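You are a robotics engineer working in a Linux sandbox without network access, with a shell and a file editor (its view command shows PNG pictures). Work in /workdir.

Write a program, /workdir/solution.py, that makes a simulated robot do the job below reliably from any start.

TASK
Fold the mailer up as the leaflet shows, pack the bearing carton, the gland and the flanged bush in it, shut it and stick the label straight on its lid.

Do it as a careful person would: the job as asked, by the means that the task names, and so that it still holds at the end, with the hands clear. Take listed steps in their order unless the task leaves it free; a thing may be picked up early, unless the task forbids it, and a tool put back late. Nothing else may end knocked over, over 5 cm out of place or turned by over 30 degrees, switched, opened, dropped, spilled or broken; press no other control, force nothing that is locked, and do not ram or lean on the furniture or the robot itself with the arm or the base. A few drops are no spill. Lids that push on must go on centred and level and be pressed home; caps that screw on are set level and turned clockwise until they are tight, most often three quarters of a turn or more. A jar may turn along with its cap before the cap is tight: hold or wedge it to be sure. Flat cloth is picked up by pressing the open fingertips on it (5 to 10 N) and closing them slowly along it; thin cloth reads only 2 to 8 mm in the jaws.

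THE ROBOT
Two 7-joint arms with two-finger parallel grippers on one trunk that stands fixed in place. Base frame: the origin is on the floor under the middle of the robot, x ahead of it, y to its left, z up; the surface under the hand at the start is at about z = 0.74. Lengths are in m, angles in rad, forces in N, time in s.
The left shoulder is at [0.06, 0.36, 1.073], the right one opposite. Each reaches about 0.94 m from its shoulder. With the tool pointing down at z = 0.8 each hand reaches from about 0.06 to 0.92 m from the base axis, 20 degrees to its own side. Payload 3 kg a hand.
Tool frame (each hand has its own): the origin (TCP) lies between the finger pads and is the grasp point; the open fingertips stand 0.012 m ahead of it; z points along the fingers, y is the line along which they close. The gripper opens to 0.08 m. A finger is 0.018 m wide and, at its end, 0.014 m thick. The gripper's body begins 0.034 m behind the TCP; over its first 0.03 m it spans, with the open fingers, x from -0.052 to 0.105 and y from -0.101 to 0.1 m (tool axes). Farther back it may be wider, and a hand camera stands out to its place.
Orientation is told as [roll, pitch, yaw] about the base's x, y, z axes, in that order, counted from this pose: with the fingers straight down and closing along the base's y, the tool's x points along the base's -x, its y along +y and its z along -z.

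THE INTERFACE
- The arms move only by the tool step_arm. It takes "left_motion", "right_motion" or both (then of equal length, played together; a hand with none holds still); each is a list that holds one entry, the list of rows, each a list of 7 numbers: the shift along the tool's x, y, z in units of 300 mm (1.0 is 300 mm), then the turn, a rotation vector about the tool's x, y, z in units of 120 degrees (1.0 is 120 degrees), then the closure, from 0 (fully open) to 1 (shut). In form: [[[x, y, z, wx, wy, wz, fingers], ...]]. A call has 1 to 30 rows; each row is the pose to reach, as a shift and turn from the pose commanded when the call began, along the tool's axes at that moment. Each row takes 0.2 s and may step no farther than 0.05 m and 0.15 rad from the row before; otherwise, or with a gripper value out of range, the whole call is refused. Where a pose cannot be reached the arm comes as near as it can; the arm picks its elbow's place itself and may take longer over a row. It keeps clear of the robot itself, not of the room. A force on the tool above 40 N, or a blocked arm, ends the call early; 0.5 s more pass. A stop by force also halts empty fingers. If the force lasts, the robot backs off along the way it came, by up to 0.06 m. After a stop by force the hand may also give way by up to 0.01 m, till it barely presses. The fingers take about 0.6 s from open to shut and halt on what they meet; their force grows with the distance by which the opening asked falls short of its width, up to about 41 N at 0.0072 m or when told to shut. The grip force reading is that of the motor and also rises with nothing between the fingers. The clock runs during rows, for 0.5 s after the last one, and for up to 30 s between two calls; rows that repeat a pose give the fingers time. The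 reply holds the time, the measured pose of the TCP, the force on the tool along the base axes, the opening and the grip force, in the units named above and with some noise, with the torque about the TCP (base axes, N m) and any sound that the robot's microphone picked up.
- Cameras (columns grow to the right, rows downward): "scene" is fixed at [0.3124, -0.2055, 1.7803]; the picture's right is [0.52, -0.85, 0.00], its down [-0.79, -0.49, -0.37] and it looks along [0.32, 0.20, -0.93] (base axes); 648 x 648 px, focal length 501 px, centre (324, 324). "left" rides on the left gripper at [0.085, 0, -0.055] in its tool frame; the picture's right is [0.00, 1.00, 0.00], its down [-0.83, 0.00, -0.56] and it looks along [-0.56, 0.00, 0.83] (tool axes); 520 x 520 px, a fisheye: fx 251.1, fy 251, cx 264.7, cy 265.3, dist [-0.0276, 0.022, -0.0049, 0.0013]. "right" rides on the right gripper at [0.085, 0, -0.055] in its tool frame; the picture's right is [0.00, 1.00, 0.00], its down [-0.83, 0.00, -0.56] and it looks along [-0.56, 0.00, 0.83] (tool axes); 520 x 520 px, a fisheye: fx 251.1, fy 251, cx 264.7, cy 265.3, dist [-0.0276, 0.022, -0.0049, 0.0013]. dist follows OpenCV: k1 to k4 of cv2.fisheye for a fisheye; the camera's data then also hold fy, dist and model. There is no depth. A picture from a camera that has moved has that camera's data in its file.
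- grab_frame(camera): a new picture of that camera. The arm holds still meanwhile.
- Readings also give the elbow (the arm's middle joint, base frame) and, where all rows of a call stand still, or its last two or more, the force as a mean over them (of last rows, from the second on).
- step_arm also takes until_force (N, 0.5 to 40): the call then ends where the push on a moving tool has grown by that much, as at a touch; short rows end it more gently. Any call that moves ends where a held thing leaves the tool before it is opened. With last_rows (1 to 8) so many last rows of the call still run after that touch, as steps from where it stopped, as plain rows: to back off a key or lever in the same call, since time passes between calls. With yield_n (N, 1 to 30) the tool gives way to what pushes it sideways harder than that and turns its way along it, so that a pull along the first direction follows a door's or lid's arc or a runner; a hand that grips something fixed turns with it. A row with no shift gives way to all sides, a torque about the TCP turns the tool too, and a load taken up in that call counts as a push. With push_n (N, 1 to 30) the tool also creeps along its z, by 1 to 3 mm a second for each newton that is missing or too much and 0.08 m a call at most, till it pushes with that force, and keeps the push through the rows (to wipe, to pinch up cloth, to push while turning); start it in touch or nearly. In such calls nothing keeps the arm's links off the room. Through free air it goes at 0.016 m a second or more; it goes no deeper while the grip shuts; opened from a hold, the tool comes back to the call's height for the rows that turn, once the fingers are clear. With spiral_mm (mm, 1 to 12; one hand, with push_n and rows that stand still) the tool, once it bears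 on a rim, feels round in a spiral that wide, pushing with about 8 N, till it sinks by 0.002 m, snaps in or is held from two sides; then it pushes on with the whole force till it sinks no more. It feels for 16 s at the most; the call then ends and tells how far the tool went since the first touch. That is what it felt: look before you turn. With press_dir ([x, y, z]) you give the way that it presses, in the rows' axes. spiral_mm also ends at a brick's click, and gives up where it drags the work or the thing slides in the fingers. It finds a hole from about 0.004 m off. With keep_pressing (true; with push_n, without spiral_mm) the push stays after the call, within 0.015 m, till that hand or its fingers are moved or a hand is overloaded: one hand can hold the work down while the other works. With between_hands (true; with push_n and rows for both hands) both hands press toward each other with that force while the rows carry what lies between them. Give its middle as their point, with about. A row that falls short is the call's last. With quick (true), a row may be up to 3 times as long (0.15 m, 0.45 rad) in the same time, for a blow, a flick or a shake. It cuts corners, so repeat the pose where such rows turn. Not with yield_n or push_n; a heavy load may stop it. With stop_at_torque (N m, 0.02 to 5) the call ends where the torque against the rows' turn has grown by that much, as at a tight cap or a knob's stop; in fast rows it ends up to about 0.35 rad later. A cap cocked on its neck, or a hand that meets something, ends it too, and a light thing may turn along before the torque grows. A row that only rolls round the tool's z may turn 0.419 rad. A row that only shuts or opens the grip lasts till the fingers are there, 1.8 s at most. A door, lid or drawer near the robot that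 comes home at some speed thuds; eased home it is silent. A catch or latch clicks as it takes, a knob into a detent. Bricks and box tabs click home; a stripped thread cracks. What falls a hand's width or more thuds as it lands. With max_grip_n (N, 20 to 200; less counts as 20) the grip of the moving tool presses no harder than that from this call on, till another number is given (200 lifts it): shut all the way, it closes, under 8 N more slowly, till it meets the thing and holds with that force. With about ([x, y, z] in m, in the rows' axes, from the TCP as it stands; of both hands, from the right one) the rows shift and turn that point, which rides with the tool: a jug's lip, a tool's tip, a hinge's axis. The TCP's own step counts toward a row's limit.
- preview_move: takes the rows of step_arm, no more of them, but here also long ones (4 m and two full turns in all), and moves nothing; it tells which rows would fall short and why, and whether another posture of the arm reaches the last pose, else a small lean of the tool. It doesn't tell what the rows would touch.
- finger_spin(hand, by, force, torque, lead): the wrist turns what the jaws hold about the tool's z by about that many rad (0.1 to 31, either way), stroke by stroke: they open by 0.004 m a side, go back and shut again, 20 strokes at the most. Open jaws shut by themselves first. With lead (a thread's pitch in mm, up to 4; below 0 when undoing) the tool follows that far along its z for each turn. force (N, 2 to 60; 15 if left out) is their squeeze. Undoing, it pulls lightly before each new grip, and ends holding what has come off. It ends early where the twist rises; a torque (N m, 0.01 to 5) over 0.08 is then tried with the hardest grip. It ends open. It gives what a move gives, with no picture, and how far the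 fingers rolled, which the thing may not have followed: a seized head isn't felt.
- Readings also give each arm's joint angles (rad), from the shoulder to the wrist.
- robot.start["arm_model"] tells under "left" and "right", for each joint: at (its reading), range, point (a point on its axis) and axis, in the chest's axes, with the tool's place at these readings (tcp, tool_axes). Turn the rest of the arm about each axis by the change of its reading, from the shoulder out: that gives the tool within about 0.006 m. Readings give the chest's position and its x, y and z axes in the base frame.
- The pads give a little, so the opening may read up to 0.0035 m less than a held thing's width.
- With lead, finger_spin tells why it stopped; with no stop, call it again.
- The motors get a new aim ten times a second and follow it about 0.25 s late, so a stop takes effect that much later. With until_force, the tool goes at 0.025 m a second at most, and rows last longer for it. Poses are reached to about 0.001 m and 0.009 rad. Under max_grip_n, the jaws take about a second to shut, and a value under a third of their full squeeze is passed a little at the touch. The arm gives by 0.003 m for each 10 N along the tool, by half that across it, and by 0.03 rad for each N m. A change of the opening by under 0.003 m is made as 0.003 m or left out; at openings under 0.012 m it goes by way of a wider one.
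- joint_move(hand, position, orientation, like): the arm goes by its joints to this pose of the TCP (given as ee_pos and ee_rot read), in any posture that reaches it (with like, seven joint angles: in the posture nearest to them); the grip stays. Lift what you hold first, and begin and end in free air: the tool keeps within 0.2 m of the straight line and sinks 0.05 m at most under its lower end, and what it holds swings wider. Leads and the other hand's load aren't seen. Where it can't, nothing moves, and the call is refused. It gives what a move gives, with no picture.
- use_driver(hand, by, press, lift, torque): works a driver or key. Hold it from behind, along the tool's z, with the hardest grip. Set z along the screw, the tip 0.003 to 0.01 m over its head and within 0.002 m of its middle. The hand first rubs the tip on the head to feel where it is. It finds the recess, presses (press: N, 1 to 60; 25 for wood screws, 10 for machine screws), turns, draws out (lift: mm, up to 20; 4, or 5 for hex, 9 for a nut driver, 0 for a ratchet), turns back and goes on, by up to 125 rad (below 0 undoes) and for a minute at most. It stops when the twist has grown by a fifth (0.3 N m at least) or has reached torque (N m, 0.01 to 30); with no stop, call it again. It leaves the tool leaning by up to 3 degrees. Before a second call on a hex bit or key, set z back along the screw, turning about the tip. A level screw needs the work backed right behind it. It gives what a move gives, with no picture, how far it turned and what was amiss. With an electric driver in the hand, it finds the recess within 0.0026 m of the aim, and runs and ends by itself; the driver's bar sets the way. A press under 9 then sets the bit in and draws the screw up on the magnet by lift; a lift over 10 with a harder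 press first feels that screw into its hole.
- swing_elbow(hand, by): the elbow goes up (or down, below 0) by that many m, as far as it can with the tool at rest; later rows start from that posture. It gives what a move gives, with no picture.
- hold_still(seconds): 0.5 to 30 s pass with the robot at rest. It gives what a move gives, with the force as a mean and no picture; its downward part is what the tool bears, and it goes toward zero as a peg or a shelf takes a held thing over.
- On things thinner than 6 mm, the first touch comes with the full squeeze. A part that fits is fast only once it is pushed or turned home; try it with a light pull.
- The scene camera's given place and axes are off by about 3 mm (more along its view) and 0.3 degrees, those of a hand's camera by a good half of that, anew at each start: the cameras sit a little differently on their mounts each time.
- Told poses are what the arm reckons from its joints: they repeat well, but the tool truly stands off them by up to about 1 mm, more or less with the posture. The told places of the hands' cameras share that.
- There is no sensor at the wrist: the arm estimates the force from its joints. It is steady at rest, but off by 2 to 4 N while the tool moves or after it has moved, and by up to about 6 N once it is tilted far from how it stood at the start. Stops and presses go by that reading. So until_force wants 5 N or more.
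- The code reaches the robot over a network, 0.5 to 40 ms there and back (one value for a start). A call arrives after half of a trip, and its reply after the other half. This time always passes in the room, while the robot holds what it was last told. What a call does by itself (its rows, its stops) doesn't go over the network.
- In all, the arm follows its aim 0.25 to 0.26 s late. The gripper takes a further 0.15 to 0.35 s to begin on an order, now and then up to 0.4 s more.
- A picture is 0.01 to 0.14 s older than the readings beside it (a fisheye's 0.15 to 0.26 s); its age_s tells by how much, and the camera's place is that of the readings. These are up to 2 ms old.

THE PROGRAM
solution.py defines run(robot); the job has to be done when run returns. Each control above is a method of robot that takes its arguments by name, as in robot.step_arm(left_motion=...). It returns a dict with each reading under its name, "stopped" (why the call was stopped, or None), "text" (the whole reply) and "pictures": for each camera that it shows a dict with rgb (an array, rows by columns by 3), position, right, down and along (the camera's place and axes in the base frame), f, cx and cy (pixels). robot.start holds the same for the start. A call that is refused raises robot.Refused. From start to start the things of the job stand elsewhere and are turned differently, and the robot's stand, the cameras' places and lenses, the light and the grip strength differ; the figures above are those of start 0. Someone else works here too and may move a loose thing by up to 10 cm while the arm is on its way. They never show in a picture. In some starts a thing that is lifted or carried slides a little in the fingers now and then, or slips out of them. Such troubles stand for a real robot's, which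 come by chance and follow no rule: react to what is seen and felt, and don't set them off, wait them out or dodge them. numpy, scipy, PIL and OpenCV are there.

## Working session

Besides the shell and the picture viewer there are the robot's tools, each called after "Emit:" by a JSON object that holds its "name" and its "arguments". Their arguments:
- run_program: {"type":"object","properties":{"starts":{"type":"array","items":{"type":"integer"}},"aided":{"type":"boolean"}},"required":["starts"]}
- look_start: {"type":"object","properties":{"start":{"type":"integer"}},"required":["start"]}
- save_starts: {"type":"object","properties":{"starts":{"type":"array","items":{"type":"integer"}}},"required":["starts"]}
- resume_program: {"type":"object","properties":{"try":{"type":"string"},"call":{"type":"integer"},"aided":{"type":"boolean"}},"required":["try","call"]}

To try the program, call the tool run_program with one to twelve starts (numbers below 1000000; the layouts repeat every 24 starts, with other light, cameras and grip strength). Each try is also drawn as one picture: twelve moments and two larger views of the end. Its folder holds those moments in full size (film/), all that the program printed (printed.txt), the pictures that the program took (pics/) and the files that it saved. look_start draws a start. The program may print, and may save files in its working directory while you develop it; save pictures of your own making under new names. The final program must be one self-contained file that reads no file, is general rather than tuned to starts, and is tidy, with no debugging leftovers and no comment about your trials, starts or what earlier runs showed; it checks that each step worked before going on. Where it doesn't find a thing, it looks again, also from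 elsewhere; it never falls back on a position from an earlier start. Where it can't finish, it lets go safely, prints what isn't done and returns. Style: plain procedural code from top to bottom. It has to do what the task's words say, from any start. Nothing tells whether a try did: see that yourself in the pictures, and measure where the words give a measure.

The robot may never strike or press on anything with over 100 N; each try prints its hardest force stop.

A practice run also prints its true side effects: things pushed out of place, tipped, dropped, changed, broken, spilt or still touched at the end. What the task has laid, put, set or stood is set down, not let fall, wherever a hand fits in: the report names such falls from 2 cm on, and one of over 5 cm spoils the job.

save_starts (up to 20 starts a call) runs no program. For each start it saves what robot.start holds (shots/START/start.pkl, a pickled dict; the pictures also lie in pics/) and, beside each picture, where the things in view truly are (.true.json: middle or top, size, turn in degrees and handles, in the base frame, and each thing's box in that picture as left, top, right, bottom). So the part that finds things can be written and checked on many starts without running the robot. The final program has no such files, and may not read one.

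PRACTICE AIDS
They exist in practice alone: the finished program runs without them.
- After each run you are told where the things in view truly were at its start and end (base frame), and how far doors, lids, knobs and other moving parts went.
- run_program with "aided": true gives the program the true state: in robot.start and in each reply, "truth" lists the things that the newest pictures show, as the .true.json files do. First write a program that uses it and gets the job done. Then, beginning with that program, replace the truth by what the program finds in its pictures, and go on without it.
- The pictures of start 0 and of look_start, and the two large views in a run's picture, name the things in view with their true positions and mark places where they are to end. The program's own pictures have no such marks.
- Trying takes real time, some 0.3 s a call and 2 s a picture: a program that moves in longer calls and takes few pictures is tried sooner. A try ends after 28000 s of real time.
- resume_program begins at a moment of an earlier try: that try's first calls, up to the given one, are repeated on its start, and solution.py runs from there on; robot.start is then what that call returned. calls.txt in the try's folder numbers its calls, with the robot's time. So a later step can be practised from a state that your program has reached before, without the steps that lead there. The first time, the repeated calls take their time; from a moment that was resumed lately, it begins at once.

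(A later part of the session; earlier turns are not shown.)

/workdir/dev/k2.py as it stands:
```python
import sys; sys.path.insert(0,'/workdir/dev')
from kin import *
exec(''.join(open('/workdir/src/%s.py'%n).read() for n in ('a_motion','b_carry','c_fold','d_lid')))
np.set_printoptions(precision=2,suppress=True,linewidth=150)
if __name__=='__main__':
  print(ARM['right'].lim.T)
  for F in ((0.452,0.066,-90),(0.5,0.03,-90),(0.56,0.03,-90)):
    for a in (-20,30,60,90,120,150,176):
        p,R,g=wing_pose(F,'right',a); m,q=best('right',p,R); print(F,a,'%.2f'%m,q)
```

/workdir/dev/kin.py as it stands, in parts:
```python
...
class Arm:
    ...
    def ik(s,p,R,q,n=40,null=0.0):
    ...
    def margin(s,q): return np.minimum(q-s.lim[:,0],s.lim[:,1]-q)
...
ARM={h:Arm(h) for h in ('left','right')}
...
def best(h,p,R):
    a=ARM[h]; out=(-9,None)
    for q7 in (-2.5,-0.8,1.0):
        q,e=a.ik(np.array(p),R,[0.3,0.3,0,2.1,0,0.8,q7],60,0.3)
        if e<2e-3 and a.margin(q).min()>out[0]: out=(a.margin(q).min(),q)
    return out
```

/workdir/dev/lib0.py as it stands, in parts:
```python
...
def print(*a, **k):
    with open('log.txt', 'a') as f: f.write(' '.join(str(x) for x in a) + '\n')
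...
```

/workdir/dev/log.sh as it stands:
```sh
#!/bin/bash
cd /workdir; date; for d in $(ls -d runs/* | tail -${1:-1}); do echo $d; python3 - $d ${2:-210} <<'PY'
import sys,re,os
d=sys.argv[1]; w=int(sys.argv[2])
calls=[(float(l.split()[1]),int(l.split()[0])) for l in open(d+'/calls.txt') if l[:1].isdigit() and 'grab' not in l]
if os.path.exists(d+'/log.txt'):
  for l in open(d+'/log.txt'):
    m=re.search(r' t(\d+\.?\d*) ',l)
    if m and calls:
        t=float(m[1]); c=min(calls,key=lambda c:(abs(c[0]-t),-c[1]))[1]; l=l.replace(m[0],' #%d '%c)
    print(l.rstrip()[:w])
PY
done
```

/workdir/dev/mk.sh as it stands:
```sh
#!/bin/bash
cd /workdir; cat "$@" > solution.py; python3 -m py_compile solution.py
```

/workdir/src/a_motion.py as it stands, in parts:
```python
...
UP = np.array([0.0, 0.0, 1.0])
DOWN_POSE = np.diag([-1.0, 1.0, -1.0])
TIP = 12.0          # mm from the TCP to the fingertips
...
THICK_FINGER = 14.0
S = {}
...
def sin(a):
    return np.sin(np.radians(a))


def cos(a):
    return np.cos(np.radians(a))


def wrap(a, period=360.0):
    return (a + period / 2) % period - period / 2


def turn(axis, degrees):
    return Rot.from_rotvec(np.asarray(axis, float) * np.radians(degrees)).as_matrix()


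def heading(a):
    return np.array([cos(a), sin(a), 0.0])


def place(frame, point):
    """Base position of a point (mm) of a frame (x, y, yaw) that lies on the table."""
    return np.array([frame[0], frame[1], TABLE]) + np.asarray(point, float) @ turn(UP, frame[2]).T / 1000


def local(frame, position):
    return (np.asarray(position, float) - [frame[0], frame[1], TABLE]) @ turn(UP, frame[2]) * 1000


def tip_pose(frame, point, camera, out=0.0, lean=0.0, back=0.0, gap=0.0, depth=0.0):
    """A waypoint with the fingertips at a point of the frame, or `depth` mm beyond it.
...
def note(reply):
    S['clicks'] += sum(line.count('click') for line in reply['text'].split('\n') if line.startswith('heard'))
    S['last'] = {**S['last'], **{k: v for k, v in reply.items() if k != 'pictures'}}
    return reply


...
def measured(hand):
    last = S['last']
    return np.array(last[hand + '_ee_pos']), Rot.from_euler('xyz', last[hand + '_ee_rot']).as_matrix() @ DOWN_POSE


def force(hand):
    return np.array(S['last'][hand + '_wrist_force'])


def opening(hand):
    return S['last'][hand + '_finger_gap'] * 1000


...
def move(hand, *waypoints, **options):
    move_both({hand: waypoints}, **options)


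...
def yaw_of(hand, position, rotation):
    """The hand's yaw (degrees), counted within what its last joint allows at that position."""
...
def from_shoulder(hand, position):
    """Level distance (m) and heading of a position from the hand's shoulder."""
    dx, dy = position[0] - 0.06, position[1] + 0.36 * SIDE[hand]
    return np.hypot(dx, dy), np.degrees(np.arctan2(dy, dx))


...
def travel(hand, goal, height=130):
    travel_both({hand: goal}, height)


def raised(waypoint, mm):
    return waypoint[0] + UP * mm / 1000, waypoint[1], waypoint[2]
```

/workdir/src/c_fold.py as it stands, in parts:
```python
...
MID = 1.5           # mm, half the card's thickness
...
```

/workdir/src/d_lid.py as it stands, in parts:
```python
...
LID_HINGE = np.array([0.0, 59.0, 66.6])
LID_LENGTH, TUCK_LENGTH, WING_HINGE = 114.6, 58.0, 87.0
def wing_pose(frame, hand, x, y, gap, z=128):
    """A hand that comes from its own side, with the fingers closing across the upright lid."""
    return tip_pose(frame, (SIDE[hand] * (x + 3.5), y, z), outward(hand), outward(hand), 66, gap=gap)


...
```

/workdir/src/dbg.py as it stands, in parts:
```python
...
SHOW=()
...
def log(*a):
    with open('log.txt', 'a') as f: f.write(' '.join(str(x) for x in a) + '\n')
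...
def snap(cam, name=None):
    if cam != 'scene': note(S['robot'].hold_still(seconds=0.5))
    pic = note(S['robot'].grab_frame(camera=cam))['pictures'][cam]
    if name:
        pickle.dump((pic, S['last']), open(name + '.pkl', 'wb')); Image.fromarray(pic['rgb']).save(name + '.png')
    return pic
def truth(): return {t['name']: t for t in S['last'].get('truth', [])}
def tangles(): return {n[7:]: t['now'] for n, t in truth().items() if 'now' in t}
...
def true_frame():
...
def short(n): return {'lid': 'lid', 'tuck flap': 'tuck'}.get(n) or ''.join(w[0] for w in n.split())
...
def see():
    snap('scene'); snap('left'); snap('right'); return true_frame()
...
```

```bash
cd /workdir; dev/log.sh
```

```text
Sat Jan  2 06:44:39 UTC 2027
runs/084_start4
behind #262 L(-74.5 59.1 133.7) F(-2 -3 2) g5.3 R(0.1 130.1 206.3) F(1 2 -2) g75.5 M(0.5 0.8 0.5) llw=172 rlw=103
70 #263 L(-73.1 57.4 133.5) F(-3 -7 1) g5.3 R(0.9 59.7 188.8) F(-1 7 2) g75.2 M(0.7 1.0 -0.5) llw=172 lid=2 rlw=103 tuck=62
110 #264 L(-73.7 58.6 133.4) F(-1 -3 2) g5.3 R(0.3 57.6 160.1) F(1 0 4) g75.7 M(0.7 1.0 -0.3) llw=172 rlw=103 tuck=106
straddled #265 L(-74.5 58.9 133.6) F(-3 -5 1) g5.3 R(0.0 48.0 163.4) F(1 4 2) g53.5 M(0.6 2.0 0.6) llw=172 rlw=103 tuck=105
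lid 0.4 tuck 105.3 llw 172.0 rlw 103.4
opened #271 L(-75.8 49.2 133.4) F(-2 -2 1) g40.5 R(-0.3 46.4 162.5) F(0 3 3) g53.5 M(0.7 0.9 1.7) llw=135 rlw=103 tuck=106
rest #272 L(-143.7 48.8 133.4) F(0 -2 0) g40.5 R(-0.3 46.4 162.3) F(0 3 3) g53.5 M(0.7 0.9 1.7) llw=104 rlw=103 tuck=107
lid 0.6 tuck 106.6 llw 103.5 rlw 103.4
STOP stopped in row 5 (right hand): the held thing left the tool; the commanded pose is now the [] [[0.571, 0.347, -0.593, 2.447, 1.506, 1.344, -2.721], [0.494, 0.534, 0.267, 1.777, 0.133, 1.152, -0.929]]
lid 32 #279 L(-143.5 49.0 133.4) F(-1 -3 2) g40.5 R(0.1 -1.1 141.1) F(3 3 2) g53.5 M(0.7 0.9 1.7) llw=103 lid=30 rlw=103 tuck=109
lid 50 #280 L(-143.4 48.9 133.5) F(-1 -2 2) g40.5 R(0.0 -21.9 118.5) F(2 2 3) g53.5 M(0.6 0.9 1.5) llw=103 lid=48 rlw=103 tuck=109
lid 64 #281 L(-143.5 49.0 133.5) F(-1 -3 0) g40.5 R(-0.2 -32.2 97.9) F(1 2 6) g53.5 M(0.1 1.5 1.2) llw=103 lid=62 rlw=103 tuck=108
open #282 L(-143.6 49.0 133.5) F(-1 -3 -0) g40.5 R(0.0 -43.0 100.9) F(-0 5 4) g76.0 M(0.0 -3.7 0.9) llw=103 lid=63 rlw=103 tuck=104
lid 90 #283 L(-143.5 48.9 133.5) F(-1 -3 0) g40.5 R(-0.4 -50.2 80.3) F(1 1 6) g79.5 M(0.3 -4.9 0.7) llw=103 lid=88 rlw=103 tuck=91
pressed #284 L(-143.5 49.0 133.4) F(-1 -3 -0) g40.5 R(-0.5 -50.0 77.6) F(1 3 4) g79.5 M(0.3 -4.9 0.7) llw=103 lid=91 rlw=103 tuck=89
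off #285 L(-143.6 49.0 133.4) F(-1 -3 1) g40.5 R(0.0 -49.7 159.9) F(0 3 -1) g79.5 M(0.3 -4.8 0.7) llw=103 lid=91 rlw=103 tuck=89
lid 90.7 tuck 89.0 rlw 103.1
later #295 L(-143.5 49.0 133.4) F(-1 -3 1) g40.5 R(-0.1 -49.8 159.8) F(0 3 -1) g79.5 M(0.3 -5.0 0.6) lid=91 rlw=103 tuck=89
lid 90.7 tuck 89.0 rlw 103.1
```

```bash
cd /workdir; cat > src/t4.py <<'EOF'
def ang():
    A=tangles(); return ' '.join('%s %.1f'%(short(n),A[n]) for n in ('lid','tuck flap','left lid wing','right lid wing') if n in A)
def main():
    global SHOW; SHOW=('lid','tuck','llw','rlw')
    F=see(); frame=F; hand='right'
    def sweep(angle, z=128):
        return wing_pose(frame, hand, WING_HINGE + 44 * cos(angle) + MID * sin(angle),
                         LID_HINGE[1] - 44 * sin(angle) + MID * cos(angle) + THICK_FINGER + 20, 40, z)
    travel(hand, wing_pose(frame, hand, 175, 110, 40), 190)
    move(hand, sweep(-20), step=25)
    move(hand, *[sweep(angle) for angle in (0, 15, 30, 45, 60, 75, 90)], step=12)
    def W(x,gap): return wing_pose(frame, hand, x, 60.5-gap/2+gap*0.2*(gap>25), gap)
    for gap,wait in ((18,0),(18,3),(18,12),(13,0),(13,12),(0,0),(0,2)):
        move(hand, W(62,40), step=8)
        move(hand, *[W(62,g) for g in (30,22,gap,gap,gap)], max_grip_n=200); a=ang()+' g%.1f'%opening(hand)
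        if wait: note(S['robot'].hold_still(seconds=wait))
        move(hand, W(62,24),W(62,40),W(62,40),W(108,40), step=14); snap('scene'); log(gap,wait,a,'->',ang())
    def B(x,z=135): return tip_pose(F,(x,12,z),-90,-90,20)
    travel(hand,B(45,190),230); move(hand,B(45),step=20)
    for x in (76,84,92,100):
        move(hand,B(x),step=6); a=ang(); note(S['robot'].hold_still(seconds=3)); move(hand,B(45),step=10); snap('scene'); log('back',x,a,'->',ang())
EOF
dev/mk.sh src/a_motion.py src/b_carry.py src/c_fold.py src/d_lid.py src/dbg.py src/t4.py
```

```text
(no output)
```

Emit:
{"name": "resume_program", "arguments": {"try": "082_start4", "call": 227, "aided": true}}

```text
start 4: the program ran to its end; ended at 426 s after 42 calls; force stops 0; side effects: sp box front is still touched; picture: runs/085_start4/film.png
truly, at the start (base frame, m): mailer middle [0.451, -0.084, 0.741], turned -91.0 degrees; bearing carton middle [0.571, 0.138, 0.748], turned 106.0 degrees; mailer inside top [0.455, -0.084, 0.743], turned -91.0 degrees; gland middle [0.397, 0.25, 0.748], turned 152.0 degrees; flanged bush middle [0.311, 0.153, 0.749], turned 173.0 degrees; label middle [0.534, -0.365, 0.815], turned -95.0 degrees; mailer right inner wall middle [0.447, -0.286, 0.741], turned to 0.0 degrees (shut 90.0, open 0.0); mailer right wall top middle [0.447, -0.25, 0.741], turned to 0.0 degrees (shut 90.0, open 0.0); label feeder middle [0.576, -0.369, 0.777], turned -95.0 degrees; mailer right outer wall middle [0.448, -0.215, 0.741], turned to -0.0 degrees (shut 90.0, open 0.0); mailer right back ear middle [0.539, -0.207, 0.741], turned to 0.0 degrees (shut 90.0, open 0.0); mailer left lid wing middle [0.636, 0.023, 0.741], turned to 0.0 degrees (shut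 90.0, open 0.0); mailer left back ear middle [0.544, 0.036, 0.741], turned to 0.0 degrees (shut 90.0, open 0.0); mailer left inner wall middle [0.456, 0.118, 0.741], turned to 0.0 degrees (shut 90.0, open 0.0); mailer right front ear middle [0.358, -0.203, 0.741], turned to -0.0 degrees (shut 90.0, open 0.0); mailer left wall top middle [0.455, 0.083, 0.741], turned to 0.0 degrees (shut 90.0, open 0.0)
truly, at the end (base frame, m): mailer middle [0.451, 0.067, 0.742], turned -90.0 degrees; bearing carton middle [0.449, 0.066, 0.752], turned 90.0 degrees; mailer inside top [0.455, 0.067, 0.743], turned -90.0 degrees; gland middle [0.43, 0.116, 0.751], turned 150.0 degrees; flanged bush middle [0.427, 0.016, 0.752], turned 179.0 degrees; label middle [0.534, -0.365, 0.815], turned -95.0 degrees; mailer left inner wall middle [0.451, 0.158, 0.775], turned to 93.3 degrees (shut 90.0, open 0.0); mailer left wall top middle [0.451, 0.162, 0.807], turned to 86.0 degrees (shut 90.0, open 0.0); mailer left outer wall middle [0.451, 0.166, 0.774], turned to 89.6 degrees (shut 90.0, open 0.0); mailer tuck flap middle [0.508, 0.067, 0.95], turned to 0.0 degrees (shut 90.0, open 0.0); mailer front wall middle [0.391, 0.067, 0.774], turned to 89.0 degrees (shut 90.0, open 0.0); mailer right lid wing middle [0.485, -0.015, 0.864], turned to 101.7 degrees (shut 90.0, open 0.0); mailer lid middle [0.509, 0.067, 0.864], turned to -0.5 degrees (shut 90.0, open 0.0); mailer back wall middle [0.509, 0.067, 0.774], turned to 90.7 degrees (shut 90.0, open 0.0); mailer left lid wing middle [0.508, 0.178, 0.865], turned to 1.3 degrees (shut 90.0, open 0.0); mailer right wall top middle [0.451, -0.028, 0.807], turned to 89.0 degrees (shut 90.0, open 0.0)
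truly, parts that move: mailer right inner wall turns from 90 (shut) to 0 (open) degrees: 0 at the start, 0 to 90.4 on the way, 90.4 at the end; mailer right wall top turns from 90 (shut) to 0 (open) degrees: 0 at the start, 0 to 89.1 on the way, 89 at the end; mailer right outer wall turns from 90 (shut) to 0 (open) degrees: -0 at the start, -0 to 89.6 on the way, 89.6 at the end; mailer right back ear turns from 90 (shut) to 0 (open) degrees: 0 at the start, 0 to 89.5 on the way, 89.5 at the end; mailer left lid wing turns from 90 (shut) to 0 (open) degrees: 0 at the start, 0 to 1.3 on the way, 1.3 at the end; mailer left back ear turns from 90 (shut) to 0 (open) degrees: 0 at the start, 0 to 0 on the way, 0 at the end; mailer left inner wall turns from 90 (shut) to 0 (open) degrees: 0 at the start, 0 to 93.3 on the way, 93.3 at the end; mailer right front ear turns from 90 (shut) to 0 (open) degrees: -0 at the start, -0 to -0 on the way, -0 at the end
```

```bash
cd /workdir; dev/log.sh
```

```text
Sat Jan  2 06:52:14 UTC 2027
runs/085_start4
18 0 lid 1.2 tuck 0.0 rlw 150.8 g16.8 -> lid -0.9 rlw 80.7
18 3 lid 1.1 tuck 0.0 rlw 150.4 g17.3 -> lid -0.8 rlw 87.7
18 12 lid 1.2 tuck 0.0 rlw 152.2 g16.3 -> lid -0.7 rlw 88.8
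13 0 lid 0.8 tuck 0.0 rlw 157.6 g13.2 -> lid -0.3 rlw 91.0
13 12 lid 0.7 tuck 0.0 rlw 163.0 g11.0 -> lid -0.2 rlw 93.3
0 0 lid -0.2 tuck 0.0 rlw 172.0 g5.0 -> lid -0.4 rlw 97.3
0 2 lid -0.4 tuck 0.0 rlw 172.0 g5.0 -> lid -0.5 rlw 101.8
STOP out of reach ['ar as the arm can: row 19 (row 19: the arm would meet the other arm; short by 0.029 m and 0.052 rad)'] [[0.646, 0.258, 0.056, 2.688, 0.956, 0.12, -1.822], [0.431, 0.061, 0.347, 2.356, -0.51,
TROUBLE a move was stopped: out of reach
```

```bash
cd /workdir; cat dev/e14.py | head -60; python3 - <<'EOF'
import pickle,json,numpy as np
L=pickle.load(open('dev/layouts.pkl','rb')); print(type(L), L[0] if not isinstance(L,dict) else list(L.items())[0])
for s in range(24):
    T={}
    for c in ('scene','left','right'):
        t=json.load(open('shots/%d/pics/000_%s.true.json'%(s,c)))
        for x in (t if isinstance(t,list) else t.get('things',t)): T[x['name']]=x
    l=T.get('label'); f=T.get('label feeder')
    print(s, l and (l['centre'][:2],l['yaw'],l['size']), f and f['centre'][:2], [n for n in T if not n.startswith('mailer') and n not in('label','label feeder','gland','flanged bush','bearing carton')])
EOF
```

```text
def lab(tag):
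    t=truth().get('label'); r=S['last']
    print(tag,'R',np.round(inM(r['right_ee_pos']),1),'F',np.round(S['M'][1].T@r['right_wrist_force'],1),'g%.1f'%(r['right_finger_gap']*1000), t and (np.round(inM(t['centre']),1),t['yaw'],t['tilt'],t['foot_top_z']),[l[:90] for l in extra(r) if l != 'taken' and 'by as much as was asked' not in l])
def main(robot):
    S['grip']['right']=1; setM(0.697,-0.089,-115); L=40
    R=T([0,sd(L),-cd(L)],[1,0,0]); tip=lambda X,Y,z: at(P(X,Y,z),R,[0,0,12])
    go('left',P(-300,0,300)); go('right',tip(0,-26,100),R); snap('right','c0'); lab('over')
    for Y,z in ((-26,60),(-26,50),(-26,40),(-26,30),(-26,22),(-26,16)):
        go('right',tip(0,Y,z),step=0.01); snap('right','c%d'%z); lab('z%d'%z)
    p=tip(0,-26,16)
    play({'right':[(p,R,0.9)]*3}); snap('right','d0'); lab('open')
    for d in (10,20,40):
        go('right',p+D(0,-d,0)/1000,step=0.005); snap('right','d%d'%d); lab('back%d'%d)
    go('right',p+D(0,-40,60)/1000); snap('right','d99'); lab('up')
<class 'dict'> (0, {'mailer': {'name': 'mailer', 'centre': [0.538, -0.005, 0.741], 'size': [0.196, 0.118, 0.003], 'yaw': -115.0, 'tilt': 0, 'foot_top_z': [0.74, 0.743], 'box': [252, 326, 348, 429]}, 'bearing carton': {'name': 'bearing carton', 'centre': [0.711, 0.175, 0.748], 'size': [0.05, 0.05, 0.017], 'yaw': 6.0, 'tilt': 0, 'foot_top_z': [0.74, 0.757], 'box': [259, 260, 289, 289]}, 'mailer inside': {'name': 'mailer inside', 'top': [0.542, -0.007, 0.743], 'size': [0.152, 0.091], 'yaw': -115.0}, 'gland': {'name': 'gland', 'centre': [0.427, 0.275, 0.748], 'size': [0.036, 0.042, 0.016], 'yaw': -87.0, 'tilt': 0, 'foot_top_z': [0.74, 0.756], 'box': [153, 343, 174, 361]}, 'flanged bush': {'name': 'flanged bush', 'centre': [0.621, 0.316, 0.749], 'size': [0.038, 0.038, 0.018], 'yaw': 151.0, 'tilt': 0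, 'foot_top_z': [0.74, 0.758], 'box': [194, 269, 211, 285]}, 'label': {'name': 'label', 'centre': [0.665, -0.417, 0.815], 'size': [0.06, 0.08, 0.0], 'yaw': -54.0, 'tilt': 0, 'foot_top_z': [0.815, 0.816], 'box': [493, 397, 532, 441]}, 'mailer right lid wing': {'name': 'mailer right lid wing', 'centre': [0.657, -0.183, 0.741], 'handles': [[0.657, -0.209, 0.741]], 'moves': 'turns', 'axis': [-0.91, 0.42, 0.0], 'pivot': [0.665, -0.16, 0.741], 'now': 0.0, 'shut_open': [90.0, 0.0]}, 'mailer right back ear': {'name': 'mailer right back ear', 'centre': [0.569, -0.153, 0.741], 'handles': [[0.557, -0.17, 0.741]], 'moves': 'turns', 'axis': [-0.91, 0.42, 0.0], 'pivot': [0.582, -0.13, 0.741], 'now': 0.0, 'shut_open': [90.0, 0.0]}, 'label feeder': {'name': 'label feeder', 'centre': [0.7, -0.392, 0.777], 'size': [0.12, 0.118, 0.075], 'yaw': -54.0, 'tilt': 0, 'foot_top_z': [0.74, 0.815], 'box': [468, 367, 542, 431]}, 'mailer lid': {'name': 'mailer lid', 'centre': [0.703, -0.082, 0.741], 'moves': 'turns', 'axis': [-0.42, -0.91, 0.0], 'pivot': [0.651, -0.057, 0.741], 'now': -0.0, 'shut_open': [90.0, 0.0], 'box': [325, 290, 377, 343]}, 'mailer right wall top': {'name': 'mailer right wall top', 'centre': [0.468, -0.157, 0.741], 'moves': 'turns', 'axis': [-0.91, 0.42, 0.0], 'pivot': [0.47, -0.153, 0.741], 'now': 0.0, 'shut_open': [90.0, 0.0], 'box': [320, 437, 346, 458]}, 'mailer right outer wall': {'name': 'mailer right outer wall', 'centre': [0.483, -0.124, 0.741], 'moves': 'turns', 'axis': [-0.91, 0.42, 0.0], 'pivot': [0.497, -0.094, 0.741], 'now': -0.0, 'shut_open': [90.0, 0.0], 'box': [301, 398, 348, 457]}, 'mailer right inner wall': {'name': 'mailer right inner wall', 'centre': [0.453, -0.189, 0.741], 'handles': [[0.443, -0.211, 0.741]], 'moves': 'turns', 'axis': [-0.91, 0.42, 0.0], 'pivot':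 [0.467, -0.159, 0.741], 'now': 0.0, 'shut_open': [90.0, 0.0], 'box': [322, 442, 348, 484]}, 'mailer back wall': {'name': 'mailer back wall', 'centre': [0.622, -0.044, 0.741], 'moves': 'turns', 'axis': [-0.42, -0.91, 0.0], 'pivot': [0.592, -0.03, 0.741], 'now': -0.0, 'shut_open': [90.0, 0.0], 'box': [299, 312, 348, 397]}, 'mailer tuck flap': {'name': 'mailer tuck flap', 'centre': [0.781, -0.118, 0.741], 'handles': [[0.8, -0.127, 0.741]], 'moves': 'turns', 'axis': [-0.42, -0.91, 0.0], 'pivot': [0.755, -0.106, 0.741], 'now': -0.0, 'shut_open': [90.0, 0.0], 'box': [368, 282, 402, 304]}, 'mailer left inner wall': {'name': 'mailer left inner wall', 'centre': [0.624, 0.178, 0.741], 'handles': [[0.634, 0.2, 0.741]], 'moves': 'turns', 'axis': [0.91, -0.42, 0.0], 'pivot': [0.61, 0.149, 0.741], 'now': 0.0, 'shut_open': [90.0, 0.0], 'box': [225, 283, 280, 328]}})
0 ([0.665, -0.417], -54.0, [0.06, 0.08, 0.0]) [0.7, -0.392] []
1 ([0.435, -0.415], -119.0, [0.06, 0.08, 0.0]) [0.473, -0.436] []
2 ([0.701, -0.293], -100.0, [0.06, 0.08, 0.0]) None []
3 ([0.624, -0.402], -85.0, [0.06, 0.08, 0.0]) None []
4 ([0.534, -0.365], -95.0, [0.06, 0.08, 0.0]) [0.576, -0.369] []
5 ([0.556, -0.374], -63.0, [0.06, 0.08, 0.0]) None []
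6 ([0.665, -0.33], -58.0, [0.06, 0.08, 0.0]) [0.702, -0.307] []
7 ([0.452, -0.41], -89.0, [0.06, 0.08, 0.0]) None []
8 ([0.595, -0.417], -64.0, [0.06, 0.08, 0.0]) None []
9 ([0.374, -0.368], -79.0, [0.06, 0.08, 0.0]) None []
10 ([0.513, -0.318], -64.0, [0.06, 0.08, 0.0]) None []
11 ([0.754, -0.337], -115.0, [0.06, 0.08, 0.0]) [0.793, -0.355] []
12 ([0.578, -0.388], -89.0, [0.06, 0.08, 0.0]) None []
13 ([0.59, -0.396], -125.0, [0.06, 0.08, 0.0]) [0.625, -0.421] []
14 ([0.611, -0.402], -122.0, [0.06, 0.08, 0.0]) [0.647, -0.425] ['leaflet']
15 ([0.556, -0.551], -108.0, [0.06, 0.08, 0.0]) None []
16 ([0.664, -0.382], -69.0, [0.06, 0.08, 0.0]) None []
17 ([0.55, -0.332], -100.0, [0.06, 0.08, 0.0]) [0.592, -0.339] []
18 ([0.652, -0.385], -114.0, [0.06, 0.08, 0.0]) [0.691, -0.403] []
19 ([0.406, -0.497], -77.0, [0.06, 0.08, 0.0]) None []
20 ([0.569, -0.331], -104.0, [0.06, 0.08, 0.0]) [0.611, -0.342] ['leaflet']
21 ([0.586, -0.44], -93.0, [0.06, 0.08, 0.0]) [0.629, -0.442] []
22 ([0.728, -0.354], -82.0, [0.06, 0.08, 0.0]) None []
23 ([0.497, -0.522], -87.0, [0.06, 0.08, 0.0]) [0.539, -0.519] []
```

```bash
cd /workdir/dev; cat > k4.py <<'EOF'
from k2 import *
import json
LAB={}
for s in range(24):
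    for c in ('scene','left','right'):
        t=json.load(open('/workdir/shots/%d/pics/000_%s.true.json'%(s,c)))
        for x in (t if isinstance(t,list) else t.get('things',t)):
            if x['name']=='label': LAB[s]=(*x['centre'][:2],x['yaw'])
def lpose(L,tilt,roll,cam,pt=(0,-26,75)):
    lean=turn(UP,L[2])@turn((1,0,0),tilt)@turn((0,1,0),roll)
    return place(L,pt)+lean@UP*0.012, lean@turn(UP,cam+180)@DOWN_POSE
def follow(h,L,tilt,roll,cam):
    a=ARM[h]; p,R=lpose(L,0,0,cam,(0,0,200)); 
    q,e=a.ik(p,R,[0,0,0,2.1,0,1.0,np.radians(-yaw_of(h,p,R))*1.0],80,0.0)
    if e>2e-3: m,q=best(h,p,R)
    for k in np.linspace(0,1,8)[1:]:
        p,R=lpose(L,tilt*k,roll*k,cam,(0,-26*k,200-125*k)); q,e=a.ik(p,R,q,30,0.05)
    return (a.margin(q).min() if e<2e-3 else -e*10),q
if __name__=='__main__':
  for s,L in sorted(LAB.items(),key=lambda t:t[1][0])[:14]:
    o=[]
    for tilt in (40,25):
      for roll in (-40,-20,0,20,40):
        m,q=follow('right',L,tilt,roll,0 if roll>=0 else 180); o.append('%5.2f/%5.2f'%(m,q[5]))
      o.append('|')
    print(s,L,' '.join(o))
EOF
python3 k4.py
```

```text
9 (0.374, -0.368, -79.0)  0.20/ 0.04  0.00/ 0.44 -0.83/ 0.81 -0.65/ 1.41 -0.65/ 0.90 |  0.02/-0.33  0.06/ 0.37  0.03/ 0.50  0.05/ 0.51  0.15/ 0.90 |
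19 (0.406, -0.497, -77.0) -2.47/-0.58 -2.41/-0.58 -0.14/-0.52  0.14/ 0.20  0.00/ 0.91 | -0.89/-0.58 -0.75/-0.58  0.03/-0.30  0.09/ 0.68  0.14/ 1.13 |
1 (0.435, -0.415, -119.0)  0.00/ 0.90  0.02/-0.19 -0.96/-0.58 -2.42/-0.58 -0.45/-0.58 |  0.01/ 0.66  0.02/ 0.05  0.29/ 0.21 -0.31/-0.58  0.03/-0.47 |
7 (0.452, -0.41, -89.0)  0.01/-0.38 -1.57/-0.58 -1.92/-0.58  0.00/ 1.15  0.00/ 1.77 |  0.02/-0.11  0.03/-0.47  0.04/-0.52  0.17/ 0.47  0.24/ 0.93 |
23 (0.497, -0.522, -87.0) -2.01/ 1.57 -2.09/-0.58  0.01/ 1.01  0.00/ 1.43  0.00/ 1.04 |  0.03/-0.42  0.00/-0.58  0.00/ 0.25  0.29/ 0.57  0.34/ 1.01 |
10 (0.513, -0.318, -64.0) -0.60/-0.58 -2.13/-0.58  0.01/ 0.95  0.00/ 1.37  0.00/ 0.95 |  0.03/-0.37  0.01/-0.57  0.00/ 0.25  0.28/ 0.51  0.35/ 0.94 |
4 (0.534, -0.365, -95.0)  0.02/ 0.08  0.04/-0.52 -1.37/-0.58  0.01/ 0.75  0.00/ 1.04 |  0.02/ 0.24  0.04/-0.15  0.20/-0.38  0.28/ 0.30  0.36/ 0.75 |
17 (0.55, -0.332, -100.0)  0.01/ 0.41  0.05/-0.29  0.23/ 0.33  0.01/ 0.61  0.00/ 0.92 |  0.02/ 0.47  0.04/ 0.01  0.15/-0.42  0.22/ 0.19  0.35/ 0.65 |
5 (0.556, -0.374, -63.0) -1.33/-0.58 -1.77/-0.58  0.00/ 1.11  0.00/ 0.31  0.07/ 1.03 |  0.04/-0.51  0.06/-0.51  0.01/ 0.02  0.36/ 0.56  0.42/ 0.99 |
15 (0.556, -0.551, -108.0)  0.03/-0.12  0.01/-0.56 -0.73/-0.58  0.00/ 0.71  0.05/ 0.84 |  0.02/ 0.11  0.04/-0.18  0.31/-0.27  0.46/ 0.31  0.47/ 0.78 |
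20 (0.569, -0.331, -104.0)  0.00/ 0.56  0.05/-0.17  0.36/ 0.31 -1.29/-0.58  0.00/ 0.85 |  0.01/ 0.58  0.04/ 0.11  0.25/-0.33  0.21/ 0.13  0.36/ 0.58 |
12 (0.578, -0.388, -89.0)  0.03/-0.16 -0.15/-0.58 -0.85/-0.58  0.00/ 0.76  0.03/ 0.83 |  0.02/ 0.07  0.03/-0.22  0.29/-0.29  0.43/ 0.29  0.46/ 0.76 |
21 (0.586, -0.44, -93.0)  0.03/-0.20 -0.17/-0.58 -0.67/-0.58  0.00/ 0.74  0.06/ 0.82 |  0.02/ 0.05  0.03/-0.22  0.31/-0.26  0.48/ 0.30  0.49/ 0.77 |
13 (0.59, -0.396, -125.0) -0.45/ 1.01  0.02/ 0.32  0.66/ 0.30 -1.31/-0.58  0.01/ 0.75 |  0.00/ 1.00  0.04/ 0.43  0.58/ 0.01  0.12/-0.46  0.26/ 0.45 |
```

```bash
cd /workdir; cat > src/e_label.py <<'EOF'


# ---------------------------------------------------------------- the label

LABEL_LENGTH, LABEL_FLAP = 80.0, 26.7
FEEDER_TOP, LID_TOP, LID_MIDDLE = 75.3, 68.3, 1.7
LABEL_TILT = 22.0


def label_roll(label):
    """The sideways lean that keeps the right hand from leaning toward its own shoulder."""
    return 32.0 if wrap(label[2] + 90 - from_shoulder('right', label)[1]) > -14 else -32.0


def label_pose(frame, roll, edge, gap, depth=15.0):
    """The label's near edge (Y, z) lies on the front finger's pad, `depth` mm from its tip."""
    lean = turn(UP, frame[2]) @ turn((1, 0, 0), LABEL_TILT) @ turn((0, 1, 0), roll)
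    return (place(frame, (0, *edge)) + lean @ (0, gap / 2, TIP - depth) / 1000, lean @ turn(UP, 0 if roll > 0 else 180) @ DOWN_POSE, gap)


def label_edge(far_edge, top, *angles):
    """Where the label's near edge is when its thirds slope up by these angles from its far edge."""
    return np.array([far_edge - LABEL_FLAP * cos(np.array(angles)).sum(), top + LABEL_FLAP * sin(np.array(angles)).sum()])


def take_label(label, roll):
    def lifting(angle, gap=70, depth=15, clear=0):
        return label_pose(label, roll, label_edge(LABEL_LENGTH / 2 - clear, FEEDER_TOP, angle, 0, 0), gap, depth)
    upright = 90 - LABEL_TILT
    travel('right', raised(lifting(0, clear=14), 30), 170); lab('over', label)
    move('right', lifting(0, 70, 24, 10), lifting(0, 70, 24, 3), step=8); lab('beside', label)
    move('right', lifting(0), lifting(20), step=4); lab('20', label)
    move('right', lifting(40), lifting(55), lifting(upright), step=5); lab('up', label)
    move('right', *[lifting(upright, gap) for gap in (56, 42, 28, 16, 8, 0, 0, 0)], max_grip_n=20); lab('pinched', label)
    for angles in ((upright, 30, 0), (upright, 50, 25), (upright, upright, upright)):
        move('right', label_pose(label, roll, label_edge(LABEL_LENGTH / 2 - 8, FEEDER_TOP, *angles), 0), step=8); lab('peel', label)
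    move('right', raised(S['aim']['right'], 30)); lab('free', label)


def lay_label(frame, roll):
    def laying(*angles, gap=0):
        return label_pose(frame, roll, label_edge(LID_MIDDLE + LABEL_LENGTH / 2, LID_TOP, *angles), gap)
    upright = 90 - LABEL_TILT
    travel('right', raised(laying(upright, upright, upright), 12), 185); lab('above', frame)
    for angles in ((upright, upright, upright), (upright, 58, 45), (upright, 45, 20), (upright, 25, 0), (upright, 2, 0)):
        move('right', laying(*angles), step=6); lab('lay %s' % (angles,), frame)
    move('right', *[laying(upright, 2, 0, gap=gap) for gap in (14, 14, 30, 30)]); lab('open', frame)
    move('right', laying(52, 2, 0, gap=30), step=5); lab('52', frame)
    position, rotation, gap = S['aim']['right']
    move('right', (position + heading(frame[2] - 90) * 0.025, rotation, 60), step=5); lab('back', frame)
    move('right', raised(S['aim']['right'], 40)); lab('off', frame)
EOF
cat > src/t6.py <<'EOF'
N=[0]
def lab(tag,F):
    N[0]+=1; snap('right','l%02d'%N[0]); t=truth().get('label')
    log(N[0],tag,'t%.1f'%S['last']['time'],'R',np.round(local(F,measured('right')[0]),1),'F',np.round(force('right')@turn(UP,F[2])),'g%.1f'%opening('right'),t and (np.round(local(F,t['centre']),1),round(wrap(t['yaw']-F[2]),1),t['tilt'],t['foot_top_z']),'q',np.round(S['last']['right_joint angles'],1))
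def main():
    global SHOW; SHOW=('lid','tuck')
    F=see(); t=truth()['label']; L=(*t['centre'][:2],t['yaw']); roll=label_roll(L); log(F,L,roll)
    travel('left',tip_pose(F,(-280,0,200),-90),200)
    take_label(L,roll)
    lay_label(F,roll)
EOF
dev/mk.sh src/a_motion.py src/b_carry.py src/c_fold.py src/d_lid.py src/e_label.py src/dbg.py src/t6.py
```

```text
(no output)
```

Emit:
{"name": "resume_program", "arguments": {"try": "084_start4", "call": 285, "aided": true}}

```text
start 4: the program ran to its end; ended at 467 s after 65 calls; force stops 0; side effects: none; picture: runs/086_start4/film.png
truly, at the start (base frame, m): mailer middle [0.451, -0.084, 0.741], turned -91.0 degrees; bearing carton middle [0.571, 0.138, 0.748], turned 106.0 degrees; mailer inside top [0.455, -0.084, 0.743], turned -91.0 degrees; gland middle [0.397, 0.25, 0.748], turned 152.0 degrees; flanged bush middle [0.311, 0.153, 0.749], turned 173.0 degrees; label middle [0.534, -0.365, 0.815], turned -95.0 degrees; mailer right inner wall middle [0.447, -0.286, 0.741], turned to 0.0 degrees (shut 90.0, open 0.0); mailer right wall top middle [0.447, -0.25, 0.741], turned to 0.0 degrees (shut 90.0, open 0.0); label feeder middle [0.576, -0.369, 0.777], turned -95.0 degrees; mailer right outer wall middle [0.448, -0.215, 0.741], turned to -0.0 degrees (shut 90.0, open 0.0); mailer right back ear middle [0.539, -0.207, 0.741], turned to 0.0 degrees (shut 90.0, open 0.0); mailer left lid wing middle [0.636, 0.023, 0.741], turned to 0.0 degrees (shut 90.0, open 0.0); mailer left back ear middle [0.544, 0.036, 0.741], turned to 0.0 degrees (shut 90.0, open 0.0); mailer left inner wall middle [0.456, 0.118, 0.741], turned to 0.0 degrees (shut 90.0, open 0.0); mailer right front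 ear middle [0.358, -0.203, 0.741], turned to -0.0 degrees (shut 90.0, open 0.0); mailer left wall top middle [0.455, 0.083, 0.741], turned to 0.0 degrees (shut 90.0, open 0.0)
truly, at the end (base frame, m): mailer middle [0.451, 0.066, 0.741], turned -88.0 degrees; label middle [0.452, 0.066, 0.807], turned -88.0 degrees; mailer lid middle [0.451, 0.066, 0.805], turned to 90.2 degrees (shut 90.0, open 0.0); mailer tuck flap middle [0.394, 0.064, 0.775], turned to 89.4 degrees (shut 90.0, open 0.0); mailer front wall middle [0.391, 0.064, 0.774], turned to 89.2 degrees (shut 90.0, open 0.0); mailer left wall top middle [0.447, 0.162, 0.807], turned to 85.9 degrees (shut 90.0, open 0.0); mailer right wall top middle [0.455, -0.029, 0.807], turned to 88.9 degrees (shut 90.0, open 0.0); mailer left lid wing middle [0.447, 0.148, 0.782], turned to 103.2 degrees (shut 90.0, open 0.0); mailer left inner wall middle [0.447, 0.158, 0.775], turned to 93.5 degrees (shut 90.0, open 0.0); mailer back wall middle [0.509, 0.069, 0.774], turned to 91.1 degrees (shut 90.0, open 0.0); mailer right inner wall middle [0.455, -0.025, 0.775], turned to 90.5 degrees (shut 90.0, open 0.0); mailer left outer wall middle [0.446, 0.165, 0.774], turned to 89.6 degrees (shut 90.0, open 0.0); mailer right outer wall middle [0.455, -0.032, 0.774], turned to 89.6 degrees (shut 90.0, open 0.0)
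truly, parts that move: mailer right inner wall turns from 90 (shut) to 0 (open) degrees: 0 at the start, 0 to 90.5 on the way, 90.5 at the end; mailer right wall top turns from 90 (shut) to 0 (open) degrees: 0 at the start, 0 to 88.9 on the way, 88.9 at the end; mailer right outer wall turns from 90 (shut) to 0 (open) degrees: -0 at the start, -0 to 89.6 on the way, 89.6 at the end; mailer right back ear turns from 90 (shut) to 0 (open) degrees: 0 at the start, 0 to 0 on the way, 0 at the end; mailer left lid wing turns from 90 (shut) to 0 (open) degrees: 0 at the start, 0 to 172 on the way, 103.2 at the end; mailer left back ear turns from 90 (shut) to 0 (open) degrees: 0 at the start, 0 to 0 on the way, 0 at the end; mailer left inner wall turns from 90 (shut) to 0 (open) degrees: 0 at the start, 0 to 93.5 on the way, 93.5 at the end; mailer right front ear turns from 90 (shut) to 0 (open) degrees: -0 at the start, -0 to -0 on the way, -0 at the end
```

```bash
cd /workdir; dev/log.sh 1 240; cat dev/montage.py
```

```text
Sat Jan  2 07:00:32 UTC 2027
runs/086_start4
(np.float64(0.4470426743846592), np.float64(0.06567108003533234), np.float64(-87.57187929855806)) (0.534, -0.365, -95.0) 32.0
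1 over #294 R [ -1.7 -21.2 115.3] F [4. 2. 1.] g69.5 (array([ 0.,  0., 75.]), 0.0, 0, [0.815, 0.816]) q [ 0.2  0.1 -0.2  2.6  1.5  0.6  0.1]
2 beside #297 R [-6.2 -7.5 78.5] F [0. 1. 0.] g69.5 (array([ 0.,  0., 75.]), 0.0, 0, [0.815, 0.816]) q [ 0.2  0.3 -0.3  2.5  1.6  0.6 -0. ]
3 20 #300 R [-1.7 -6.2 94.2] F [ 2.  1. -2.] g69.5 (array([ 0.,  0., 80.]), 0.0, 0, [0.815, 0.825]) q [ 0.2  0.2 -0.3  2.5  1.6  0.6  0. ]
4 up #303 R [ -1.8   9.4 110.3] F [ 1.  1. -2.] g69.5 (array([ 0.3,  8.1, 88. ]), 0.0, 0, [0.815, 0.841]) q [ 0.2  0.2 -0.3  2.5  1.5  0.6  0.1]
5 pinched #306 R [ -1.9 -23.1  97.3] F [ 2. -4.  2.] g0.0 (array([ 0.3,  8.1, 88. ]), 0.0, 0, [0.815, 0.841]) q [ 0.2  0.2 -0.3  2.6  1.6  0.6  0. ]
6 peel #309 R [ -2.1 -27.4 110. ] F [ 1.  1. -0.] g0.5 (array([-0.2,  2. , 94. ]), 0.0, 26, [0.815, 0.853]) q [ 0.2  0.2 -0.3  2.6  1.6  0.6  0. ]
7 peel #312 R [ -1.  -19.6 128.7] F [ 3.  3. -1.] g0.5 (array([  0.6,   5.1, 104. ]), 0.0, 47, [0.815, 0.872]) q [ 0.2  0.1 -0.3  2.6  1.5  0.6  0.1]
8 peel #315 R [ -2.    2.1 146.4] F [2. 2. 1.] g0.5 (array([ -0.4,  16. , 112. ]), 0.0, 69, [0.815, 0.89]) q [ 0.2  0.1 -0.3  2.5  1.4  0.6  0.2]
9 free #318 R [ -1.7   1.5 176.6] F [ 2.  4. -0.] g0.5 (array([  0.8,  14.1, 142. ]), 0.0, 70, [0.845, 0.92]) q [ 0.2  0.  -0.3  2.6  1.3  0.6  0.3]
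10 above #322 R [ -1.6  12.6 152.1] F [ 2.  1. -1.] g0.5 (array([  0.8,  25.9, 118. ]), np.float64(-0.4), 70, [0.82, 0.896]) q [0.8 0.4 0.1 2.2 2.  0.1 0.4]
11 lay (68.0, 68.0, 68.0) #325 R [ -1.6  12.1 140. ] F [-0.  1.  1.] g0.5 (array([ -0.3,  25. , 106. ]), np.float64(-0.4), 70, [0.808, 0.883]) q [0.8 0.4 0.1 2.1 2.1 0.1 0.3]
12 lay (68.0, 58, 45) #328 R [ -1.4  -0.7 131.8] F [ 1.  1. -1.] g0.5 (array([  0.5,  19. , 101. ]), np.float64(-0.4), 58, [0.807, 0.875]) q [0.9 0.4 0.1 2.1 2.2 0.1 0.2]
13 lay (68.0, 45, 20) #331 R [ -1.7 -11.5 118.8] F [2. 2. 1.] g0.5 (array([ 0.3, 14. , 95. ]), np.float64(-0.4), 43, [0.807, 0.862]) q [0.9 0.4 0.  2.2 2.3 0.1 0.1]
14 lay (68.0, 25, 0) #334 R [ -1.9 -18.3 101.8] F [ 3.  1. -1.] g0.5 (array([ 0.1, 11. , 86. ]), np.float64(-0.4), 25, [0.807, 0.845]) q [ 1.   0.4 -0.   2.1  2.4  0.1  0. ]
15 lay (68.0, 2, 0) #337 R [ -1.6 -20.7  91.3] F [3. 1. 0.] g0.5 (array([ 0.1, 10. , 81. ]), np.float64(-0.4), 5, [0.807, 0.834]) q [ 1.   0.4 -0.1  2.1  2.4  0.2 -0. ]
16 open #340 R [-1.6 -7.5 97. ] F [ 3. -1. -0.] g30.0 (array([ 0.1, 11. , 84. ]), np.float64(-0.4), 27, [0.808, 0.84]) q [ 0.9  0.5 -0.   2.1  2.3  0.1  0. ]
17 52 #343 R [ -2.2 -13.5  93.2] F [1. 0. 0.] g29.7 (array([ 0.,  8., 80.]), np.float64(-0.4), 20, [0.808, 0.832]) q [ 1.   0.5 -0.   2.1  2.4  0.1 -0. ]
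18 back #346 R [ -1.9 -38.6  93.1] F [ 2.  2. -1.] g60.0 (array([-0.1,  5. , 67. ]), np.float64(-0.4), 1, [0.806, 0.808]) q [ 1.   0.4 -0.1  2.2  2.5  0.2 -0.1]
19 off #349 R [ -2.  -38.6 133.4] F [ 2. -0. -1.] g60.0 (array([-0.1,  5. , 67. ]), np.float64(-0.4), 1, [0.806, 0.808]) q [ 1.   0.3 -0.   2.2  2.4  0.1  0. ]
import sys, numpy as np
from PIL import Image, ImageDraw
def montage(files, out, cols=3, size=None, crop=None):
    ims=[Image.open(f).convert('RGB') for f in files]
    if crop: ims=[i.crop(crop) for i in ims]
    if size: ims=[i.resize((size,int(size*i.size[1]/i.size[0])),Image.LANCZOS) for i in ims]
    w=max(i.size[0] for i in ims);h=max(i.size[1] for i in ims)
    rows=(len(ims)+cols-1)//cols
    M=Image.new('RGB',(w*cols,h*rows))
    for k,i in enumerate(ims):
        d=ImageDraw.Draw(i); d.text((3,3),'/'.join(files[k].split('/')[-3:]),fill=(255,255,0))
        M.paste(i,((k%cols)*w,(k//cols)*h))
    M.save(out)
if __name__=='__main__':
    montage(sys.argv[4:],sys.argv[1],int(sys.argv[2]),int(sys.argv[3]))
```

```bash
cd /workdir; d=runs/086_start4; python3 dev/montage.py dev/m.png 4 380 $d/l01.png $d/l03.png $d/l05.png $d/l09.png $d/l13.png $d/l15.png $d/l16.png $d/l19.png
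```

```text
(no output)
```

View /workdir/dev/m.png

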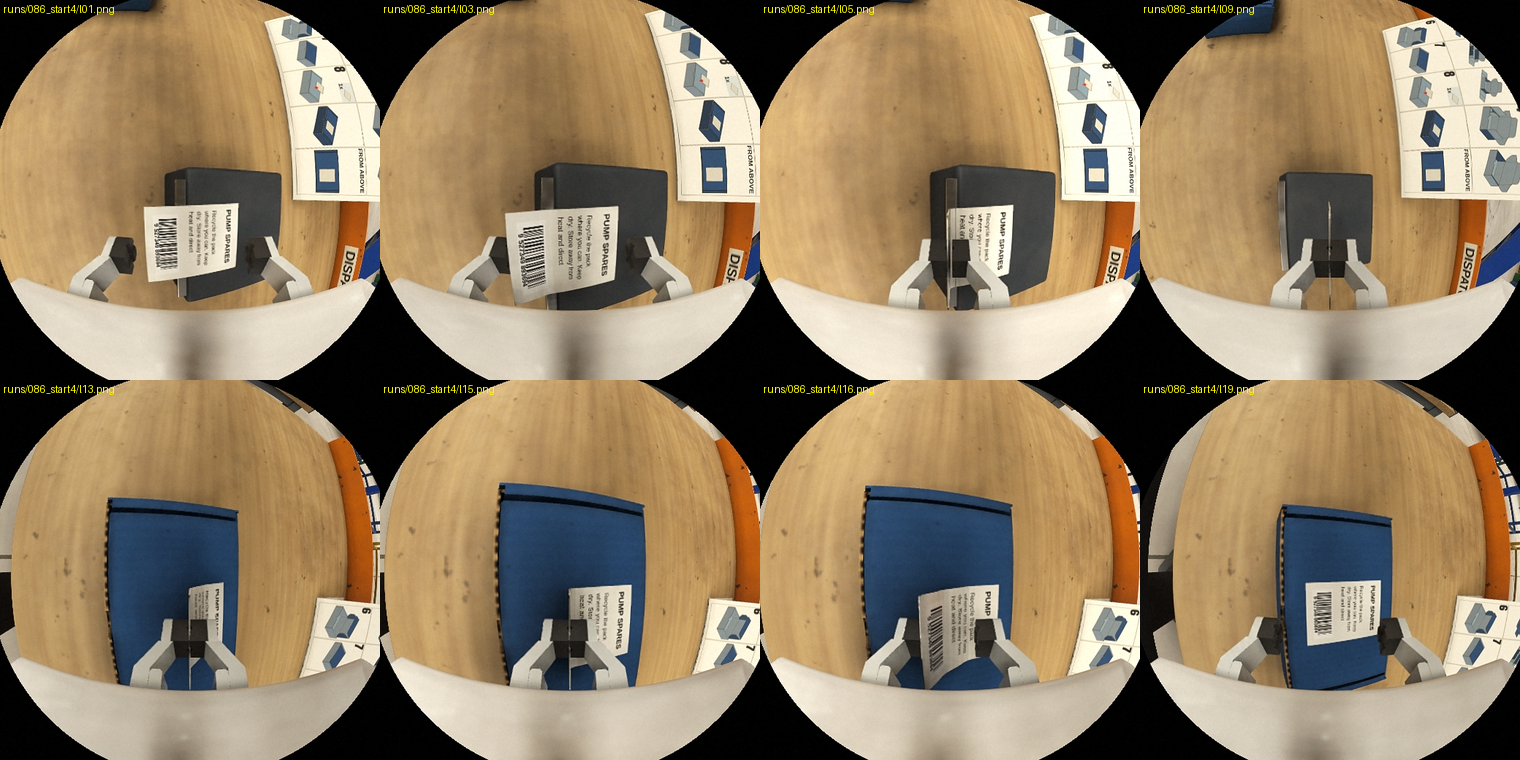

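```bash
cd /workdir; cat >> src/e_label.py <<'EOF'


def press_label(frame, spots):
    for y, gap in spots:
        def pose(z):
            return tip_pose(frame, (0, LID_MIDDLE + y, LID_TOP + z), -90, gap=gap)
        move('right', pose(4), step=12)
        move('right', *[pose(z) for z in (1, -1, -3, -5, -7, -7)]); lab('press', frame)
        move('right', pose(4))
EOF
cat > src/t6.py <<'EOF'
N=[0]
def lab(tag,F):
    N[0]+=1; snap('right','l%02d'%N[0]); t=truth().get('label'); G=true_frame() or F
    log(N[0],tag,'t%.1f'%S['last']['time'],'R',np.round(local(F,measured('right')[0]),1),'F',np.round(force('right')@turn(UP,F[2])),'M',np.round(local(F,[*G[:2],0])[:2],1),t and (np.round(local(G,t['centre']),1),round(float(wrap(t['yaw']-G[2])),1),t['tilt'],t['foot_top_z']),tangles().get('lid'),[l for l in S['last']['text'].split('\n') if 'heard' in l])
def main():
    F=see()
    travel('left',tip_pose(F,(-110,0,35),180,180,45),200)
    def drag(z):
        P=lambda x,z: tip_pose(F,(x,2,LID_TOP+z),-90,0,10)
        travel('right',P(10,8),120); move('right',P(10,z),step=1.5); lab('touch',F); move('right',P(-5,z),step=2); lab('dragged',F); move('right',P(-5,20)); lab('off',F)
    drag(-0.5)
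    travel('left',tip_pose(F,(-280,0,200),-90),200)
    F=see()
    travel('right',tip_pose(F,(0,0,90),-90),110)
    press_label(F,((0,0),(27,0),(-27,0)))
    travel('right',tip_pose(F,(60,0,140),-90),110)
    travel('left',tip_pose(F,(-110,0,35),180,180,45),200)
    drag(-1.5)
EOF
dev/mk.sh src/a_motion.py src/b_carry.py src/c_fold.py src/d_lid.py src/e_label.py src/dbg.py src/t6.py
```

```text
(no output)
```

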